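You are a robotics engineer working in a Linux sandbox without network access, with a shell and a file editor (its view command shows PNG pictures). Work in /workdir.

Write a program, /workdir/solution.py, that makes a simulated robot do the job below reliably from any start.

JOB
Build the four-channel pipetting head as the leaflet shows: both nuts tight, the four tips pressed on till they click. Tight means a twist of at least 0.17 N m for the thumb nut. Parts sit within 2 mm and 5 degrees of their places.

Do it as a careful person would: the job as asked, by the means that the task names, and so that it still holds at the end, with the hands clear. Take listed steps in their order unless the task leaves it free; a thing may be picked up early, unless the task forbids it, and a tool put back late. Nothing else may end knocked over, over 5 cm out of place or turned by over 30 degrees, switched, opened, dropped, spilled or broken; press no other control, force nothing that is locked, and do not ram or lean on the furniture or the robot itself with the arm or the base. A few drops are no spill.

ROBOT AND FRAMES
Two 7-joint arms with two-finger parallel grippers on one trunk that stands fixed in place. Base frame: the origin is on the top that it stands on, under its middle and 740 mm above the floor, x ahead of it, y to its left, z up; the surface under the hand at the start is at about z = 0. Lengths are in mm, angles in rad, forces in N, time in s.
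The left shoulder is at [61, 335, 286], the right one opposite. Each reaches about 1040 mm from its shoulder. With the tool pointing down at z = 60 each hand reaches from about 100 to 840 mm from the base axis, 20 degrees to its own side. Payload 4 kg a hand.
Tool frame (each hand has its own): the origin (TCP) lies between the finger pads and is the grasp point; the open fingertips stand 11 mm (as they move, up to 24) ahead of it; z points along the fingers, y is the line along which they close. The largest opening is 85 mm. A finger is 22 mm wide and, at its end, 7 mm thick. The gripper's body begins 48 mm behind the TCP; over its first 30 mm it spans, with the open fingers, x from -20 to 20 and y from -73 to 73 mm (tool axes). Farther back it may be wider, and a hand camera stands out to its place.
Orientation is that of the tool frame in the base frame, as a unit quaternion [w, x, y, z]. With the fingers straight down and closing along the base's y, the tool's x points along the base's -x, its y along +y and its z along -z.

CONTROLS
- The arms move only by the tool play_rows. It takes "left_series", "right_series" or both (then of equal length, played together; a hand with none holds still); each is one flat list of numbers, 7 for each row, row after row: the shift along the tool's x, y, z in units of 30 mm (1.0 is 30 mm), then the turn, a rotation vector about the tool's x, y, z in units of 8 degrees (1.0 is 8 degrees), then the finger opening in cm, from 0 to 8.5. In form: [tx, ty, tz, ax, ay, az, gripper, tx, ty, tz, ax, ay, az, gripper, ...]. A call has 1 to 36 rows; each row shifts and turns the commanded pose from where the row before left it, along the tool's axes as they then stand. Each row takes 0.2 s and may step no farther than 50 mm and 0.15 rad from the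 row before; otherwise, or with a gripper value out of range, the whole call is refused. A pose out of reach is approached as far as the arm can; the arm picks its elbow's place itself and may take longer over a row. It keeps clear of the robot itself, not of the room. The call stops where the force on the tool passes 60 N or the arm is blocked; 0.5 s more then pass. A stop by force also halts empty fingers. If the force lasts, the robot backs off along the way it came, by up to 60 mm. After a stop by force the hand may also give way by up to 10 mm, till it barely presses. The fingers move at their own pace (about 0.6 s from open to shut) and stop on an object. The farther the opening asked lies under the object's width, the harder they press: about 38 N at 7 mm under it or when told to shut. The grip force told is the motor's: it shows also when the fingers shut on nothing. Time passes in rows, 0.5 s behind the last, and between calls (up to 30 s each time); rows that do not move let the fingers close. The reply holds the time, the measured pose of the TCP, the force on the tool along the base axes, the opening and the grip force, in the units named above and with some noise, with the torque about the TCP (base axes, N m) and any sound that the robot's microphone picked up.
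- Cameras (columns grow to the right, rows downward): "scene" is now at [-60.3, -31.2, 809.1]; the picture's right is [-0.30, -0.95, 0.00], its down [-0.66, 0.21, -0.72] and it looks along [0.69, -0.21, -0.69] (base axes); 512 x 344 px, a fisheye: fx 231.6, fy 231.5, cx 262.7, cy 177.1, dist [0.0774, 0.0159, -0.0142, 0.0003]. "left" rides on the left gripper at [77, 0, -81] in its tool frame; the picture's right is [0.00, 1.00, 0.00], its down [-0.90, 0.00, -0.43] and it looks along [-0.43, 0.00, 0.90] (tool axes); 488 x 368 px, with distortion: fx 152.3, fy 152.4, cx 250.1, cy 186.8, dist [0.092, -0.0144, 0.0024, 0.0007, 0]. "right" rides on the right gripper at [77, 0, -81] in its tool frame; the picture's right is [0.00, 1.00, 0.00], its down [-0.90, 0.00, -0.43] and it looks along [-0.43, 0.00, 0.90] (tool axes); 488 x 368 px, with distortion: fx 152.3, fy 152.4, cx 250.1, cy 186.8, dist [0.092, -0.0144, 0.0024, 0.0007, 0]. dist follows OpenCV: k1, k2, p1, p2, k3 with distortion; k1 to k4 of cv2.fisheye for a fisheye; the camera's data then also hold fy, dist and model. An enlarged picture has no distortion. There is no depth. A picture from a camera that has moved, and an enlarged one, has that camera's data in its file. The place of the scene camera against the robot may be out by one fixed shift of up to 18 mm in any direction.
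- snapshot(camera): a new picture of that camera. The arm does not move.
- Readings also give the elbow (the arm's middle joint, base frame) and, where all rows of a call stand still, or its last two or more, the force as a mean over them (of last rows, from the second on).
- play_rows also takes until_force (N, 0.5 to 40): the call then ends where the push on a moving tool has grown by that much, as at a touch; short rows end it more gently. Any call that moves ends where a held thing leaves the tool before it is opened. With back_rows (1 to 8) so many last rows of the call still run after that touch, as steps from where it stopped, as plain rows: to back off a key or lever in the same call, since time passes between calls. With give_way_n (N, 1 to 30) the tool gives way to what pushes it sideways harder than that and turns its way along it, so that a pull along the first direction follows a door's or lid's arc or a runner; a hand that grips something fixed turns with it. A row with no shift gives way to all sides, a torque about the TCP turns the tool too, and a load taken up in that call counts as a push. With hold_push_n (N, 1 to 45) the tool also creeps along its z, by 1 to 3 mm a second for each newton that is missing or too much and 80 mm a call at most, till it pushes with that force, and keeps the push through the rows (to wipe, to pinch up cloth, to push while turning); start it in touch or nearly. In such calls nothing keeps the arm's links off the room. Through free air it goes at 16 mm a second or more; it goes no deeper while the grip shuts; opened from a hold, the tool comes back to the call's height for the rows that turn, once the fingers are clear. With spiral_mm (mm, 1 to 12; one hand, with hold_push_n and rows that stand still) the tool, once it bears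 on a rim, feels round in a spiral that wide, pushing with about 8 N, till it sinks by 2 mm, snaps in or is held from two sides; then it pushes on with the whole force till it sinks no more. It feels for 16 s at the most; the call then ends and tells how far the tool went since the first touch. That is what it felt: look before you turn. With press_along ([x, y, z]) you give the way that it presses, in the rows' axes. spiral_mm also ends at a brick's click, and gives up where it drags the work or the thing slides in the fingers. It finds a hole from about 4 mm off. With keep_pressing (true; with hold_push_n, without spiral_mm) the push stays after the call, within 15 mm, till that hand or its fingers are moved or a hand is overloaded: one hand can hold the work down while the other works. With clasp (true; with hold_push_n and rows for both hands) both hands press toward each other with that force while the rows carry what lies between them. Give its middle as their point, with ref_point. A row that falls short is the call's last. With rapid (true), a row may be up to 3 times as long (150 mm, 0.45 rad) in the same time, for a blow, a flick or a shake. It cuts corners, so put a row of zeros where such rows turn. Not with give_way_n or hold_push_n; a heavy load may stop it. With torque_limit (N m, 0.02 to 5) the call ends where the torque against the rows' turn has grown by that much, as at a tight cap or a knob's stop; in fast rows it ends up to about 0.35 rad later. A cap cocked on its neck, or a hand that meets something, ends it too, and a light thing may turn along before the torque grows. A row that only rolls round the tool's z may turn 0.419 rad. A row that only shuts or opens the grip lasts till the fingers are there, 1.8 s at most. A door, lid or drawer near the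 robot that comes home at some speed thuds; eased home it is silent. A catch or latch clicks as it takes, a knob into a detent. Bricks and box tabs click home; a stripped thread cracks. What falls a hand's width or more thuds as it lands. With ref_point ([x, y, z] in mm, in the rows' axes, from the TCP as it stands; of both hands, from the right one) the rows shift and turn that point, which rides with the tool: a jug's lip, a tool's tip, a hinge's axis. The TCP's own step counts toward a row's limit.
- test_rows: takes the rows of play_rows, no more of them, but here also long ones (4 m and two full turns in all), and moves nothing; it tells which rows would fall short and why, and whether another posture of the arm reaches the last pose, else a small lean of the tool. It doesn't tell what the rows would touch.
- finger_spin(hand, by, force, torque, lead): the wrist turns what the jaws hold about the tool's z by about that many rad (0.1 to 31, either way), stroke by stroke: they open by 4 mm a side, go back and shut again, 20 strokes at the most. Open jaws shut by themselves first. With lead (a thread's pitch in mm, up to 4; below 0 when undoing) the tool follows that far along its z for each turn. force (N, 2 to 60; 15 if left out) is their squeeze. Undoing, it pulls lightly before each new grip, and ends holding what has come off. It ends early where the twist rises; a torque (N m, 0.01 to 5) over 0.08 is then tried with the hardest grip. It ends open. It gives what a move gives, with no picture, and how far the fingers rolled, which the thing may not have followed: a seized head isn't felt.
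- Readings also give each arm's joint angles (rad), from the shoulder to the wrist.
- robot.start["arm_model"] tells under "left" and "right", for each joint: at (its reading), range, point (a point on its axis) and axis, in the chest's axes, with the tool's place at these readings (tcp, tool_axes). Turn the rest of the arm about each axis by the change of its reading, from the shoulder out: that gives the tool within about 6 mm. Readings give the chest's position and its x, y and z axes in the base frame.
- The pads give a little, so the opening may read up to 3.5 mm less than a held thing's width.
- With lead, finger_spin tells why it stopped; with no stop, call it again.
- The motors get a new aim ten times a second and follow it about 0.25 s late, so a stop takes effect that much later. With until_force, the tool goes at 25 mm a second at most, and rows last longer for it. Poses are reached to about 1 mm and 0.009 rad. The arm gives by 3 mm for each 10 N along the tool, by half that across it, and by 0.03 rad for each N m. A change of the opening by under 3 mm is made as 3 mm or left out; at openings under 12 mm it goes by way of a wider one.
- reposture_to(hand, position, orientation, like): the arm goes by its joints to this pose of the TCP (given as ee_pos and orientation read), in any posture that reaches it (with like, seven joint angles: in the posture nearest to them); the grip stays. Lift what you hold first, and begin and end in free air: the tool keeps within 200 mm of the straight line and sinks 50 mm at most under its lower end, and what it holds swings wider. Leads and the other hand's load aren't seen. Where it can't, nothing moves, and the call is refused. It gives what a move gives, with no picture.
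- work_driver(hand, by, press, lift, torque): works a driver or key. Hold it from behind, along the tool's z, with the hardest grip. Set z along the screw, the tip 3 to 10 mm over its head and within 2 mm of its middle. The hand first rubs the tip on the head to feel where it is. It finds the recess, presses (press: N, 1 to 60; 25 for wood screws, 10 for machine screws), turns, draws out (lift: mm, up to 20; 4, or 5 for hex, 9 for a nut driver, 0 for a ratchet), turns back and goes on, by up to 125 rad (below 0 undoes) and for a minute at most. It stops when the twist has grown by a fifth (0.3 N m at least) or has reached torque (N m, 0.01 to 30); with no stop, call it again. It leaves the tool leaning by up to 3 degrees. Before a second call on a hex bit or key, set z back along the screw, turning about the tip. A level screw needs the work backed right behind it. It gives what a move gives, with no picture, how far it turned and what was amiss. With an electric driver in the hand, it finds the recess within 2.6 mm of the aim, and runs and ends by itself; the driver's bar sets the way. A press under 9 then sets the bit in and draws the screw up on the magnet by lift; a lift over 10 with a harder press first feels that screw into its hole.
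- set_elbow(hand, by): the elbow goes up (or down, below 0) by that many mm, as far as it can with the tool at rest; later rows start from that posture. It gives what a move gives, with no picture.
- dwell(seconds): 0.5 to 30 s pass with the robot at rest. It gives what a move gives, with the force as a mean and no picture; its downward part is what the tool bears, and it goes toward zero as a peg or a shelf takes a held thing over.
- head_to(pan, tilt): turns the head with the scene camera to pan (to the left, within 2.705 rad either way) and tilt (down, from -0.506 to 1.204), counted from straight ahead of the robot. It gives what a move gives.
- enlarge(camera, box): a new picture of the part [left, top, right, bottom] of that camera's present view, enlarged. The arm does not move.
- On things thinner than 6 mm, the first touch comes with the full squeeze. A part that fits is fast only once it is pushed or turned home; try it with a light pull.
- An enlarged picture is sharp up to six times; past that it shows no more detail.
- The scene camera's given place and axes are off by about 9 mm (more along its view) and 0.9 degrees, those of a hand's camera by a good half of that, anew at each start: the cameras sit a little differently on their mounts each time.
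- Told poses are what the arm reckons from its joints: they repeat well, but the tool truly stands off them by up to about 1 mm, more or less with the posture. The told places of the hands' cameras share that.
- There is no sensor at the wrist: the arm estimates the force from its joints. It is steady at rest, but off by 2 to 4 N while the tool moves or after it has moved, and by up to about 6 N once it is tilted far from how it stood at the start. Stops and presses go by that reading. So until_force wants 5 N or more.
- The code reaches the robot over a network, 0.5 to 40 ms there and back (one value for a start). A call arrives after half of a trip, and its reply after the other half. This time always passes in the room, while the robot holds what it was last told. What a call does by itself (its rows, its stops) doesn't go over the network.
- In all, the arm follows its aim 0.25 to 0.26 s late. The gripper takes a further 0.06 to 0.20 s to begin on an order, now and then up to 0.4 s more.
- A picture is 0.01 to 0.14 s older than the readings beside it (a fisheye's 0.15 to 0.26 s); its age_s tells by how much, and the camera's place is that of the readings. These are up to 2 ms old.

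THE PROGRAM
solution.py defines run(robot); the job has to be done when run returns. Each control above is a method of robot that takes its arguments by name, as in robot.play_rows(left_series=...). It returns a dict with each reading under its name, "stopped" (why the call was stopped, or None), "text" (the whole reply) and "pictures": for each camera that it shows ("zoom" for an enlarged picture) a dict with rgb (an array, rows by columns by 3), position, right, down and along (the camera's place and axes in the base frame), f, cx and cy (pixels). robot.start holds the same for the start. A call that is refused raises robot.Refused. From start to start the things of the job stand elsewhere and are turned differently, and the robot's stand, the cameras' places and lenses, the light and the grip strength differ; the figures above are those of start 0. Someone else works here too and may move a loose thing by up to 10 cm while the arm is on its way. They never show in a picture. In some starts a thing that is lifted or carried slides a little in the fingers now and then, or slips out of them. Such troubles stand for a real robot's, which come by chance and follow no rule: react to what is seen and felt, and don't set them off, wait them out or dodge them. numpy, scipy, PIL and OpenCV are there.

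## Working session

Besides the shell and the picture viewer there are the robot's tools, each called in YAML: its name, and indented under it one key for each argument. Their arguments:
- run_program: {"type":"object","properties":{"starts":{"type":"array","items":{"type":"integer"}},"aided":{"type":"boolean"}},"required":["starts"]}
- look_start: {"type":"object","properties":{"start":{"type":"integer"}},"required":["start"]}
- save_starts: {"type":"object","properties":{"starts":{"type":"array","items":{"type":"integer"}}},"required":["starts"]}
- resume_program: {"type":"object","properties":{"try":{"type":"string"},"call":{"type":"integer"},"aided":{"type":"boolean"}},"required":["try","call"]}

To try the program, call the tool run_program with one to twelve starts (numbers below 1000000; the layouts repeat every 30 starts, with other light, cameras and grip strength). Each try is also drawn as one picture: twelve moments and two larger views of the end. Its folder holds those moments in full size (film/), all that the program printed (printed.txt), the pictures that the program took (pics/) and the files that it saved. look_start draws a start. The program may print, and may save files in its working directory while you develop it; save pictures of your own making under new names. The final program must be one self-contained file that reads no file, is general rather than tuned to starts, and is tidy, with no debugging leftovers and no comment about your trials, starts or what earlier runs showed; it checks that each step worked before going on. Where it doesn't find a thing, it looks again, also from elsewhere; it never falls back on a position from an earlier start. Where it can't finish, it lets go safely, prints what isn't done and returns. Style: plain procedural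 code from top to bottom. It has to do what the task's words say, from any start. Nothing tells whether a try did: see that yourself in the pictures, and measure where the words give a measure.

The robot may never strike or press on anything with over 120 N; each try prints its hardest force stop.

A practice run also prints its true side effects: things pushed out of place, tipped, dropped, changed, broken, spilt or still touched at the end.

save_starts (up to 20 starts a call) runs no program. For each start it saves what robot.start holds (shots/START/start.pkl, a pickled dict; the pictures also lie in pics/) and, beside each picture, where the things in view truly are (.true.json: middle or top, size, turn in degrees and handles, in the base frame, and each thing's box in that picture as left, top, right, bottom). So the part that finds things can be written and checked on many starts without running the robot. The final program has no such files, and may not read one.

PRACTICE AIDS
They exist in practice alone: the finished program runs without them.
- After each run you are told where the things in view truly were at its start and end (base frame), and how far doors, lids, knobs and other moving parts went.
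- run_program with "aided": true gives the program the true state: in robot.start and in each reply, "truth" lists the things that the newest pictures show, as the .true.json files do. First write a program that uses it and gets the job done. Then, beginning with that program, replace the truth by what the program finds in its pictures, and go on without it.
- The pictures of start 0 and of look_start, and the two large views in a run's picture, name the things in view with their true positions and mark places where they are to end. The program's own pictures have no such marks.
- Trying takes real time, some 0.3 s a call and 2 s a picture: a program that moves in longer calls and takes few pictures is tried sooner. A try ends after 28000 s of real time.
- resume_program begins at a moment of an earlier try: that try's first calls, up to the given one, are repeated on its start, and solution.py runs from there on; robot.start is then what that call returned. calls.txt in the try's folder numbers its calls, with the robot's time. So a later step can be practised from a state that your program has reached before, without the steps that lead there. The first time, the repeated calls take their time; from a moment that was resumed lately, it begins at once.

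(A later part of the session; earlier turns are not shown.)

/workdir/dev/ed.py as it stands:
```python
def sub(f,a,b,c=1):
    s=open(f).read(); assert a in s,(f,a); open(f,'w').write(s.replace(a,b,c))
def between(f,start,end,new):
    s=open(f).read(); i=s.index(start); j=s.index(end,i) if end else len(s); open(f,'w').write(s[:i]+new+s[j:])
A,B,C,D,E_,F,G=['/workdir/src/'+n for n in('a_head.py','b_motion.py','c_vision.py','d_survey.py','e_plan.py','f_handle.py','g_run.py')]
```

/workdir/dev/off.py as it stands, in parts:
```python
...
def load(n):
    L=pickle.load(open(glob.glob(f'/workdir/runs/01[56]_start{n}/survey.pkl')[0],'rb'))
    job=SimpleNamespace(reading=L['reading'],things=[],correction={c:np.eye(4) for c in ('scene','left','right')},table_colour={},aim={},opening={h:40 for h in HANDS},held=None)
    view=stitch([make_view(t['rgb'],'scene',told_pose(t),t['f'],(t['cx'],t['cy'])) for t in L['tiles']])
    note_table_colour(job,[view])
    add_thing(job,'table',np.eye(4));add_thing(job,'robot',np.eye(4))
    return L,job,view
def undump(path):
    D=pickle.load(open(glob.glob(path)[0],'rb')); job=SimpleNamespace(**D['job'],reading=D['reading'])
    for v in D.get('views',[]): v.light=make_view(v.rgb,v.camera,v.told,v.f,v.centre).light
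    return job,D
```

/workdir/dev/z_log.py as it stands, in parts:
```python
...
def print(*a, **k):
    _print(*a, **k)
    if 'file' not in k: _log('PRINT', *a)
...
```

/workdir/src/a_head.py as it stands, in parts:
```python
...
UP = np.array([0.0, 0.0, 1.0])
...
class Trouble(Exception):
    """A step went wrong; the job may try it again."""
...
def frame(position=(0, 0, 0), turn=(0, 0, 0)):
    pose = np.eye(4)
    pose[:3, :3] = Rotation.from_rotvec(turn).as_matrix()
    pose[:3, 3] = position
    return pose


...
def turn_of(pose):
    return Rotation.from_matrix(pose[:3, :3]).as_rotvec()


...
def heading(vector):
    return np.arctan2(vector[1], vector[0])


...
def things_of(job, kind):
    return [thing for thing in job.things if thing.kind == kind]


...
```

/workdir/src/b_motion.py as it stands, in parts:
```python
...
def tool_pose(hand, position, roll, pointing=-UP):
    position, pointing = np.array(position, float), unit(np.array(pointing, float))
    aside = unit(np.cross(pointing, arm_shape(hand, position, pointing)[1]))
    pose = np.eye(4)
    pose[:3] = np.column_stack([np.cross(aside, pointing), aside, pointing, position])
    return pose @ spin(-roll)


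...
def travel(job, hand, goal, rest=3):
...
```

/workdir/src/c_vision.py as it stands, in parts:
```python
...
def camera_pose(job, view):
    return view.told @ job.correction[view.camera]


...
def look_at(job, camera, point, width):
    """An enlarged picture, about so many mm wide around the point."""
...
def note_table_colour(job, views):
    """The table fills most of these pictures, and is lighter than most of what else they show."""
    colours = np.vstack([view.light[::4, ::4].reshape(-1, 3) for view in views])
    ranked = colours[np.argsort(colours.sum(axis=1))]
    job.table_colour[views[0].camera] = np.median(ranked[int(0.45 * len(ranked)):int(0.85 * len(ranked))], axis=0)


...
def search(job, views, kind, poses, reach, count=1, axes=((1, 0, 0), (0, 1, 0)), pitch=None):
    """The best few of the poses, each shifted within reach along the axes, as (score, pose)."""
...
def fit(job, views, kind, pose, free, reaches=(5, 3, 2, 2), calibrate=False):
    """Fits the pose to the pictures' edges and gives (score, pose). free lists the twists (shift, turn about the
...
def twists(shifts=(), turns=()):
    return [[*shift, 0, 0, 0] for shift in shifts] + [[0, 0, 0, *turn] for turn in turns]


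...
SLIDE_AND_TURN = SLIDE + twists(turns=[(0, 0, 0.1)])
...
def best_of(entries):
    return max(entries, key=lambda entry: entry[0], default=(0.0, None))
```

```bash
cd /workdir && cut -c1-200 runs/014_start0/printed.txt | head -60; sed -n '/^def run/,$p' runs/014_start0/solution.py | cut -c1-200 | head -40; sed -n 410,456p runs/018_start7/calls.txt | tr '\n' ';'
```

```text
[-0.29, 0.2, -0.09]
   shut [ 330.3 -122.5  152.1] F [1.4, 1.1, 1.6] open 23.2 38.0 None []
[-0.31, 0.26, -0.14]
0 [-0.31, 0.11, 0.23] -0.71 ["right joints allow a turn about the tool's z of: [2.793, -4.712]"]
1 [-0.46, 0.24, 0.26] -0.733 ["right joints allow a turn about the tool's z of: [2.793, -4.712]"]
2 [-0.53, -0.03, 0.28] -0.759 ["right joints allow a turn about the tool's z of: [2.618, -4.712]"]
3 [-0.34, 0.04, 0.29] -0.782 ["right joints allow a turn about the tool's z of: [2.618, -4.712]"]
4 [-0.46, 0.1, 0.39] -0.805 ["right joints allow a turn about the tool's z of: [2.618, -4.712]"]
5 [-0.45, 0.16, 0.4] -0.833 ["right joints allow a turn about the tool's z of: [2.618, -4.712]"]
6 [-0.4, 0.15, 0.36] -0.857 ["right joints allow a turn about the tool's z of: [2.618, -4.887]"]
7 [-0.29, 0.25, 0.27] -0.883 ["right joints allow a turn about the tool's z of: [2.618, -4.887]"]
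8 [-0.33, 0.16, 0.31] -0.906 ["right joints allow a turn about the tool's z of: [2.443, -4.887]"]
9 [-0.42, -0.01, 0.28] -0.932 ["right joints allow a turn about the tool's z of: [2.443, -4.887]"]
10 [-0.43, -0.15, 0.24] -0.962 ["right joints allow a turn about the tool's z of: [2.443, -4.887]"]
11 [-0.29, -0.11, 0.15] -0.984 ["right joints allow a turn about the tool's z of: [2.443, -4.887]"]
12 [-0.4, -0.03, 0.14] -1.011 ["right joints allow a turn about the tool's z of: [2.443, -5.061]"]
13 [-0.52, 0.04, 0.13] -1.035 ["right joints allow a turn about the tool's z of: [2.269, -5.061]"]
480.4 [-0.586, 0.021, -0.688, 1.936, 0.012, 1.187, 1.468] [60.1, -338.1, 707.0]
tip seen [ 1.65 -0.48  0.  ] 0.56 0.55
   grip [ 343.  -235.6   58.5] F [-0.6, 1.0, -0.3] open 11.2 30.3 None []
   hold [ 0.22  0.   47.76] seen [-0.76 -0.61 47.58] [10.87  6.31 -0.07] 0.66
   hover tip err [ 0.21 -0.3   0.5 ] [332.3  -4.3 193.5] F [1.6, -0.2, 0.2] open 11.2 29.6 None []
   lower [-0.19 -0.5  11.6 ] [331.9  -4.5 184.1] F [1.0, 0.0, -0.9] open 11.2 30.2 stopped in row 11 (right hand): the force on the tool changed by as much as was asked; the commanded pose now lies on
   press 137.5 [332.4  -4.  184. ] F [-0.5, -0.3, 0.2] open 11.2 30.3 None []
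   press 136.4 [332.2  -4.  182.9] F [-0.3, -0.3, 1.4] open 11.2 29.7 None []
   press 135.7 [332.1  -4.1 182.2] F [0.1, 0.0, 1.8] open 11.2 30.1 None []
   press 135.2 [332.4  -4.1 181.7] F [-1.1, -0.4, 2.7] open 11.2 29.8 None []
   press 135.1 [332.2  -4.1 181.6] F [-0.3, -0.5, 3.8] open 11.2 30.4 None []
   press 133.9 [332.3  -3.9 180.4] F [-0.4, -0.3, 4.3] open 11.2 30.5 None []
   press 133.4 [332.5  -3.9 179.9] F [-1.8, -0.4, 5.7] open 11.2 30.3 None []
   press 133.1 [332.1  -4.1 179.6] F [-0.9, -0.2, 5.2] open 11.2 29.6 None []
   press 132.5 [332.   -3.8 179. ] F [-1.1, -0.8, 7.5] open 11.2 29.6 None []
   press 132.0 [332.1  -3.8 178.5] F [-2.6, -1.4, 10.3] open 11.2 30.4 None []
   open [332.1  -3.9 178.7] F [1.0, 1.1, -0.7] open 25.6 0.0 None []
tip seen [ 1.71 -0.13  0.  ] 0.56 0.58
   grip [ 346.6 -277.    59.8] F [0.4, 1.0, 0.2] open 11.2 30.4 None []
   hold [ 0.07  0.   49.06] seen [-1.6  -0.83 49.3 ] [18.18 10.29  0.  ] 0.52
   hover tip err [ 0.01 -0.04  0.2 ] [332.  -30.9 194.5] F [-0.5, 0.9, -0.1] open 11.2 29.8 None []
   lower [-0.39 -0.04  7.7 ] [331.6 -30.9 181.5] F [-1.4, -0.1, -0.1] open 11.2 29.8 stopped in row 17 (right hand): the force on the tool changed by as much as was asked; the commanded pose now lies 
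   press 133.6 [331.8 -31.  181.4] F [-1.8, -0.6, 2.5] open 11.2 30.3 None []
   press 133.6 [331.7 -31.  181.4] F [-2.0, -0.8, 4.0] open 11.2 30.1 None []
   press 133.3 [331.7 -30.9 181.1] F [-2.2, -1.2, 5.9] open 11.2 30.2 None []
   press 132.8 [331.7 -30.5 180.6] F [-2.3, -1.7, 8.2] open 11.2 29.9 None []
   press 132.7 [331.7 -30.5 180.5] F [-2.2, -1.7, 8.0] open 11.2 30.0 None []
   press 132.1 [331.9 -30.4 179.9] F [-2.5, -2.1, 9.3] open 11.2 29.9 None []
   press 131.8 [332.  -30.3 179.6] F [-3.1, -2.7, 11.5] open 11.2 29.6 None []
   press 128.2 [331.7 -30.5 176. ] F [-1.7, -1.3, 6.1] open 11.2 30.1 None ['heard: snap']
   press 127.5 [332.  -30.5 175.3] F [-2.8, -1.1, 5.7] open 11.2 30.6 None []
   press 127.5 [331.8 -30.4 175.3] F [-2.3, -1.6, 9.2] open 11.2 29.8 None []
   open [331.7 -30.5 175.3] F [-0.6, 0.5, -0.5] open 25.6 0.0 None []
def run(robot):
    job=begin(robot);h='right';job.opening[h]=35
    r=robot.dwell(seconds=.5);print(r[h+'_torque'])
    set_fingers(job,h,0);state(job,h,'shut');print(job.reading[h+'_torque'])
    for i in range(14):
        play(job,h,[job.aim[h]@frame(turn=(0,0,0.03))],1)
        r=job.reading;print(i,r[h+'_torque'],r[h+'_joint angles'][6],[l for l in r['text'].split('\n') if not l.startswith(('left_','right_','chest','head','clock'))])
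    set_fingers(job,h,40)
    at=job.aim[h];move(job,h,shifted(at,[0,0,20]),shifted(at,[0,0,255-at[2,3]]))
    job.reading=robot.reposture_to(hand=h,position=[350,-300,280],orientation=[0,.707,.707,0],like=[-0.396, 0.503, -1.002, 1.44, 0.422, 1.424, 1.0]);job.aim[h]=measured(job,h)
    print(job.reading['clock'],job.reading[h+'_joint angles'],job.reading[h+'_elbow'])
    for x,xy in zip(CHANNELS[::-1],[(341,-235),(345,-277)]):
        hold=pick(job,h,'tip',xy,12,-85);g=put(job,h,'tip',hold,x,-90,142.5)
        lower(job,h,shifted(g,[0,0,-2]),6,1)
        for i in range(10):
            play(job,h,[shifted(job.aim[h],[0,0,-1])],2);state(job,h,f'press {(measured(job,h)@hold)[2,3]-job.base[h][2,3]:.1f}')
            if job.reading[h+'_ft_force'][2]>32: break
        leave(job,h,'tip')
    robot.enlarge(camera='scene',box=[230,110,320,200])
410 678.8 s play_rows;411 681.1 s play_rows;412 681.1 s enlarge;413 681.2 s test_rows;414 686.2 s play_rows;415 688.7 s play_rows;416 705.6 s finger_spin;417 707.3 s play_rows;418 725.5 s finger_spin;419 726.4 s play_rows;420 743.0 s finger_spin;421 744.7 s play_rows;422 762.6 s finger_spin;423 763.5 s play_rows;424 780.4 s finger_spin;425 782.1 s play_rows;426 800.0 s finger_spin;427 800.9 s play_rows;428 817.8 s finger_spin;429 819.5 s play_rows;430 837.4 s finger_spin;431 838.3 s play_rows;432 855.2 s finger_spin;433 856.9 s play_rows;434 875.1 s finger_spin;435 876.0 s play_rows;436 892.9 s finger_spin;437 894.6 s play_rows;438 912.8 s finger_spin;439 913.7 s play_rows;440 941.5 s finger_spin;441 942.5 s play_rows;442 971.7 s finger_spin;443 972.6 s play_rows;444 992.0 s finger_spin;445 993.8 s play_rows;446 1024.7 s finger_spin;447 1026.1 s play_rows;448 1045.6 s finger_spin;449 1047.3 s play_rows;450 1068.7 s finger_spin;451 1069.6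 s play_rows;452 1098.2 s finger_spin;453 1099.5 s play_rows;454 1100.7 s play_rows;455 1103.0 s play_rows;456 1109.3 s play_rows;
```

```bash
cd /workdir && cat > solution.py <<'E'
import numpy as np
def run(robot):
    h='right'
    def show(tag,r,pic=True):
        extra=[l for l in r['text'].split('\n') if not l.startswith(('left_','right_','chest','head','clock','right joints','left joints'))]
        n=''
        if pic:
            t=robot.snapshot(camera=h).get('truth') or []
            n=[(x['centre'][2],x.get('turn',x.get('yaw')) if ('turn' in x or 'yaw' in x) else {k:v for k,v in x.items() if k not in('name','centre','size','box')}) for x in t if x['name']=='thumb nut' and x['centre'][2]>100]
        print(tag,r['clock'],r[h+'_ee_pos'][2],'T',r[h+'_torque'][2],'q7',r[h+'_joint angles'][6],'o',r[h+'_opening'],r[h+'_finger_force'],n,*extra)
    show('start',robot.dwell(seconds=.5))
    for by,tq in ((20,.08),(4,.08),(4,.17),(4,.2),(4,.25),(4,.3)):
        show(f'spin {tq}',robot.finger_spin(hand=h,by=by,force=15,torque=tq,lead=1.0))
    def rows(turn,grip,n=1,rest=2,**k):
        return robot.play_rows(right_series=[0,0,0,0,0,turn/np.radians(8),grip]*n+[0,0,0,0,0,0,grip]*rest,**k)
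    q=robot.dwell(seconds=.5)[h+'_joint angles'][6]
    show('back',rows((q-0.8)/10,3.5,10),False)
    for i in range(3): show('free+',rows(.04,3.5),False)
    for i in range(3): show('free-',rows(-.04,3.5),False)
    show('shut',rows(0,0,3))
    for i in range(20): show('twist',rows(.04,0),i%4==3)
    for i in range(12): show('undo',rows(-.04,0),i%3==2)
E
```

```text
(no output)
```

resume_program:
  try: "018_start7"
  call: 437
  aided: true

```text
start 7: the program ran to its end; ended at 1077 s after 65 calls; force stops 0; side effects: ph nut0 is still touched; picture: runs/019_start7/film.png
truly, at the start (base frame, mm): cylinder middle [331.0, -212.0, 32.0], turned 43.0 degrees; piston middle [163.0, 45.0, 46.0], turned 78.0 degrees; seal ring middle [376.0, -38.0, 5.0], turned 83.0 degrees; cylinder middle [373.0, -212.0, 32.0], turned -128.0 degrees; piston middle [154.0, 4.0, 46.0], turned 78.0 degrees; cylinder middle [282.0, -104.0, 32.0], turned 147.0 degrees; piston middle [145.0, -37.0, 46.0], turned 78.0 degrees; seal ring middle [322.0, -143.0, 5.0], turned 130.0 degrees; cylinder middle [375.0, -328.0, 32.0], turned -80.0 degrees; guide plate middle [304.0, 87.0, 18.0], turned -55.0 degrees; clamp plate middle [354.0, 121.0, 18.0], turned -55.0 degrees; pipette tip middle [272.0, -356.0, 54.0], turned 77.0 degrees; pipette tip middle [262.0, -396.0, 54.0], turned 77.0 degrees; pipette tip middle [252.0, -437.0, 54.0], turned 77.0 degrees; pipette tip middle [242.0, -478.0, 54.0], turned 77.0 degrees; thumb nut middle [329.0, -47.0, 7.0], turned 70.0 degrees
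truly, at the end (base frame, mm): cylinder middle [230.0, -131.0, 111.0], turned -36.0 degrees; seal ring middle [230.0, -104.0, 75.0], turned 127.0 degrees; cylinder middle [230.0, -159.0, 111.0], turned -127.0 degrees; cylinder middle [231.0, -104.0, 111.0], turned 46.0 degrees; seal ring middle [230.0, -131.0, 75.0], turned 107.0 degrees; cylinder middle [230.0, -185.0, 111.0], turned -135.0 degrees; guide plate middle [230.0, -145.0, 66.0], turned -90.0 degrees; clamp plate middle [230.0, -145.0, 124.0], turned 90.0 degrees; pipette tip middle [272.0, -356.0, 54.0], turned 77.0 degrees; pipette tip middle [262.0, -396.0, 54.0], turned 77.0 degrees; pipette tip middle [252.0, -437.0, 54.0], turned 77.0 degrees; pipette tip middle [242.0, -478.0, 54.0], turned 77.0 degrees; thumb nut middle [230.0, -67.0, 134.0], turned 54.0 degrees; thumb nut middle [332.0, -319.0, 7.0], turned 78.0 degrees; piston holder middle [134.0, 30.0, 9.0], turned -102.0 degrees; plate rest middle [330.0, 104.0, 7.0], turned -55.0 degrees
wrist rose to the torque asked for
spin 0.2 964.8 156.2 T 0.2 q7 -2.066 o 35.6 0.2 [(134.0, 56.0)] fingers rolled: 1.134 strokes: 4 stopped: the twist at the wrist rose to the torque asked for
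spin 0.25 988.8 155.8 T 0.09 q7 -0.183 o 35.6 0.1 [(134.0, 55.0)] fingers rolled: 0.89 strokes: 3 stopped: the twist at the wrist rose to the torque asked for
spin 0.3 1026.0 154.7 T 0.12 q7 -0.164 o 35.6 0.0 [(134.0, 53.0)] fingers rolled: 3.997 strokes: 5
back 1030.1 155.1 T 0.25 q7 0.651 o 35.6 0.0 
free+ 1031.2 155.1 T 0.16 q7 0.625 o 35.6 0.0 
free+ 1032.3 155.0 T 0.03 q7 0.592 o 35.6 0.1 
free+ 1033.5 154.9 T -0.03 q7 0.562 o 35.6 0.0 
free- 1034.6 154.8 T 0.14 q7 0.59 o 35.6 0.1 
free- 1035.8 154.8 T 0.1 q7 0.623 o 35.6 0.0 
free- 1036.9 154.6 T 0.11 q7 0.658 o 35.6 0.0 
shut 1038.6 154.6 T 0.11 q7 0.658 o 23.9 27.0 [(134.0, 53.0)]
twist 1039.8 154.6 T 0.24 q7 0.632 o 23.9 26.7 
twist 1040.9 154.6 T 0.31 q7 0.595 o 23.9 27.2 
twist 1042.1 154.6 T 0.15 q7 0.562 o 23.9 26.9 
twist 1043.2 154.6 T -0.06 q7 0.525 o 23.7 26.8 [(134.0, 53.0)]
twist 1045.2 154.6 T -0.16 q7 0.489 o 23.7 27.0 
twist 1046.3 154.7 T 0.0 q7 0.459 o 23.7 27.0 
twist 1047.4 154.8 T 0.13 q7 0.426 o 23.2 27.0 
twist 1048.6 154.9 T 0.2 q7 0.394 o 23.2 26.3 [(134.0, 53.0)]
twist 1049.7 154.9 T 0.33 q7 0.36 o 23.2 26.6 
twist 1050.9 155.0 T 0.26 q7 0.33 o 23.7 27.1 
twist 1052.0 155.1 T 0.19 q7 0.293 o 23.7 26.7 
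twist 1053.1 155.1 T 0.25 q7 0.258 o 23.7 26.7 [(134.0, 52.0)]
twist 1054.3 155.2 T 0.36 q7 0.223 o 23.9 27.4 
twist 1055.5 155.4 T 0.15 q7 0.19 o 23.9 27.1 
twist 1056.6 155.4 T 0.11 q7 0.155 o 23.9 27.3 
twist 1057.7 155.5 T 0.08 q7 0.119 o 23.9 26.8 [(134.0, 52.0)]
twist 1058.9 155.5 T 0.22 q7 0.087 o 23.9 26.4 
twist 1060.0 155.6 T 0.17 q7 0.052 o 23.7 27.2 
twist 1061.9 155.6 T -0.11 q7 0.014 o 23.7 26.1 
twist 1063.1 155.6 T 0.04 q7 -0.016 o 23.7 27.6 [(134.0, 52.0)]
undo 1064.3 155.6 T -0.09 q7 0.012 o 23.7 27.1 
undo 1065.4 155.6 T -0.12 q7 0.042 o 23.7 26.8 
undo 1066.5 155.6 T -0.22 q7 0.077 o 23.7 26.9 [(134.0, 53.0)]
undo 1067.7 155.6 T 0.0 q7 0.117 o 23.9 27.0 
undo 1068.8 155.6 T 0.01 q7 0.148 o 23.9 27.1 
undo 1070.0 155.6 T 0.17 q7 0.18 o 23.9 26.4 [(134.0, 53.0)]
undo 1071.2 155.7 T -0.06 q7 0.223 o 23.9 26.5 
undo 1072.3 155.6 T 0.14 q7 0.253 o 23.9 26.6 
undo 1073.5 155.6 T -0.06 q7 0.29 o 23.7 27.0 [(134.0, 54.0)]
undo 1074.6 155.7 T 0.21 q7 0.328 o 23.7 26.8 
undo 1075.8 155.6 T 0.19 q7 0.365 o 23.7 27.1 
undo 1076.9 155.6 T 0.17 q7 0.393 o 23.2 27.2 [(134.0, 54.0)]
```

```bash
cd /workdir; head -8 runs/019_start7/printed.txt; ls runs/019_start7/pics | tail -4; python3 - <<'E'
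import pickle
for n in range(20):
    s=pickle.load(open(f'/workdir/shots/{n}/start.pkl','rb')); print([k for k in s if 'grip' in k or 'force' in k] if n==0 else '',end='')
E
```

```text
start 895.7 157.4 T -0.08 q7 -1.862 o 35.6 0.0 [(135.0, -115.0)]
spin 0.08 920.8 157.0 T 0.06 q7 -0.801 o 35.6 0.0 [(134.0, 74.0)] fingers rolled: 3.072 strokes: 3 stopped: the twist at the wrist rose to the torque asked for
spin 0.08 931.9 157.0 T 0.01 q7 -0.82 o 35.6 0.1 [(134.0, 72.0)] fingers rolled: 0.035 strokes: 2 stopped: the twist at the wrist rose to the torque asked for
spin 0.17 943.1 156.8 T 0.14 q7 -0.983 o 35.6 0.1 [(134.0, 62.0)] fingers rolled: 0.035 strokes: 2 stopped: the twist at the wrist rose to the torque asked for
spin 0.2 964.8 156.2 T 0.2 q7 -2.066 o 35.6 0.2 [(134.0, 56.0)] fingers rolled: 1.134 strokes: 4 stopped: the twist at the wrist rose to the torque asked for
spin 0.25 988.8 155.8 T 0.09 q7 -0.183 o 35.6 0.1 [(134.0, 55.0)] fingers rolled: 0.89 strokes: 3 stopped: the twist at the wrist rose to the torque asked for
spin 0.3 1026.0 154.7 T 0.12 q7 -0.164 o 35.6 0.0 [(134.0, 53.0)] fingers rolled: 3.997 strokes: 5
back 1030.1 155.1 T 0.25 q7 0.651 o 35.6 0.0 
549_right.json
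549_right.png
553_right.json
553_right.png
['left_ft_force', 'left_finger_force', 'right_ft_force', 'right_finger_force']
```

```bash
cd /workdir && python3 - <<'E'
exec(open('dev/ed.py').read())
between(G,'def calibrate','def find_the_head','''def fit_camera(job, views, base):
    """Fits the place of a hand's camera to its pictures of the head's foot, and gives (score, pose of the foot).
    Each picture is first matched by itself; the differences between them tell roughly where the camera sits."""
    hand = views[0].camera
    poses = [frame((*base[:2, 3], z), (0, 0, heading(base[:2, 0]) + yaw)) for yaw in (-0.03, 0, 0.03) for z in (-12, 0, 12)]
    seen = [best_of(fit(job, [view], "base", pose, SLIDE_AND_TURN + twists([15 * UP]), (8, 5, 3, 2))
                    for _, pose in search(job, [view], "base", poses, 56, 5))[1] for view in views[:3]]
    slopes = np.vstack([np.column_stack([np.eye(3)[:, :2], -camera_pose(job, view)[:3, :3]]) for view in views[:3]])
    x, y, *shift = np.linalg.lstsq(slopes, np.concatenate([pose[:3, 3] for pose in seen]), rcond=None)[0]
    job.correction[hand] = job.correction[hand] @ frame(shift)
    pose = frame((x, y, 0), (0, 0, heading(sum(seen)[:2, 0])))
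    return fit(job, views, "base", pose, SLIDE_AND_TURN, (9, 7, 5, 3, 2, 2), calibrate=True)


def calibrate(job, hand):
    """Takes pictures of the head's foot from three sides and two heights, to learn where it and the camera are."""
    base = things_of(job, "base")[0].pose
    for turn in (0, 0.3, -0.3):
        views = []
        for roll, height in ((-2.05, 260), (0, 260), (2.05, 260), (2.05, 135), (0, 135), (-2.05, 135)):
            travel(job, hand, tool_pose(hand, (*base[:2, 3], height), roll + turn))
            views.append(look_at(job, hand, base[:3, 3], 310 if height > 200 else 260))
        note_table_colour(job, views[:3])
        job.correction[hand] = np.eye(4)
        score, job.base[hand] = fit_camera(job, views, base)
        if score > 0.6:
            return
    raise Trouble(f"the {hand} camera does not show the head's foot")


''')
E
cat > dev/e6.py <<'E'
exec(open('/workdir/dev/off.py').read())
for f in sorted(glob.glob(sys.argv[1])):
    job,D=undump(f);v=D['views'];h=v[0].camera;job.correction[h]=np.eye(4);t=time.time()
    s,p=fit_camera(job,v,things_of(job,'base')[0].pose);c=job.correction[h]
    each=[fit(job,[x],'base',p,SLIDE_AND_TURN+twists([15*UP])) for x in v]
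    print(f[5:],h,'%.2f'%s,p[:2,3],'%.4f'%heading(p[:2,0]),c[:3,3],turn_of(c)*1000,'%.1fs'%(time.time()-t))
    print('    ',*['%.2f%s'%(a,np.round(b[:3,3]-p[:3,3],1)) for a,b in each])
E
python3 dev/e6.py 'runs/018*/dbg/*calib.pkl'
```

```text
018_start0/dbg/001_calib.pkl left 0.79 [329.61 -43.05] -1.5757 [  0.28   0.75 -10.63] [-8.13 -2.21 -1.29] 0.5s
     0.83[-0.1  0.1  0.4] 0.81[-0. -0. -0.] 0.83[-0.   0.1 -0.2] 0.74[-0.  -0.  -0.2] 0.73[-0.1 -0.1 -0.2] 0.80[ 0.  -0.2  0.1]
018_start0/dbg/002_calib.pkl right 0.78 [331.91 -44.45] -1.5683 [2.28 0.19 0.15] [-6.5   7.65  3.15] 0.5s
     0.78[ 0.   0.3 -0.1] 0.80[ 0.   0.2 -0.2] 0.83[-0.1  0.1  0.5] 0.80[0.  0.1 0. ] 0.74[-0.2 -0.2 -0.4] 0.73[-0.  -0.3 -0.2]
018_start1/dbg/001_calib.pkl left 0.68 [329.15  54.16] -1.5818 [0.99 1.71 3.32] [10.12  8.53  4.49] 0.5s
     0.76[ 0.  -0.1  0.2] 0.71[ 0.1 -0.1  0.2] 0.71[ 0.1 -0.1  0.3] 0.63[0.  0.2 0.3] 0.65[-0.1  1.1 -0.3] 0.73[ 0.1 -0.1 -0.6]
018_start1/dbg/002_calib.pkl right 0.79 [329.46  55.48] -1.5661 [  2.62  -2.64 -13.49] [-2.98  3.79  1.87] 0.5s
     0.78[ 0.  -0.2 -0.3] 0.82[ 0.1  0.  -0.2] 0.81[ 0.1 -0.2  0.3] 0.83[ 0.2  0.2 -0.3] 0.78[-0.1  0.4 -0.2] 0.74[-0.1  0.  -0.5]
018_start47/dbg/001_calib.pkl left 0.74 [ 335.17 -151.89] -0.7928 [ 2.75  0.39 11.55] [ 5.23 -0.83 -3.01] 0.5s
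     0.81[0.2 0.  0. ] 0.78[-0.1  0.1  0.3] 0.77[-0.1  0.4  0.1] 0.77[-0.1 -0.1 -0.1] 0.61[ 0.1 -0.3  0.1] 0.74[-0.  -0.2  0.2]
018_start47/dbg/002_calib.pkl right 0.76 [ 336.5  -150.95] -0.7797 [-1.79  5.56  2.68] [-7.81 -3.44 -1.17] 0.5s
     0.83[-0.1  0.1 -0.2] 0.79[0.1 0.  0.1] 0.79[ 0.1 -0.1 -0.2] 0.61[ 0.2 -0.1 -0.4] 0.79[-0.1  0.   0.1] 0.77[ 0.  -0.1  0. ]
018_start7/dbg/001_calib.pkl left 0.66 [ 229.82 -143.76] -1.5772 [ -3.41  -1.9  -11.95] [-4.74 -3.33 -2.59] 0.5s
     0.74[-0.   0.2  0.5] 0.62[ 0.2 -0.2  0.4] 0.73[-0.   0.2 -0.2] 0.63[-0.1 -0.1 -0.3] 0.56[-0.  -0.2 -0.1] 0.70[ 0.   0.1 -0.1]
018_start7/dbg/002_calib.pkl right 0.79 [ 231.95 -144.2 ] -1.5652 [-4.16 -0.19 -5.27] [-1.96  2.07 -0.44] 0.5s
     0.76[ 0.3 -0.   0.7] 0.83[ 0.2  0.2 -0.1] 0.85[ 0.1 -0.   0.6] 0.84[-0.5 -0.   0.5] 0.74[-0.2 -0.1 -0.2] 0.74[-0.2 -0.1 -0.1]
```

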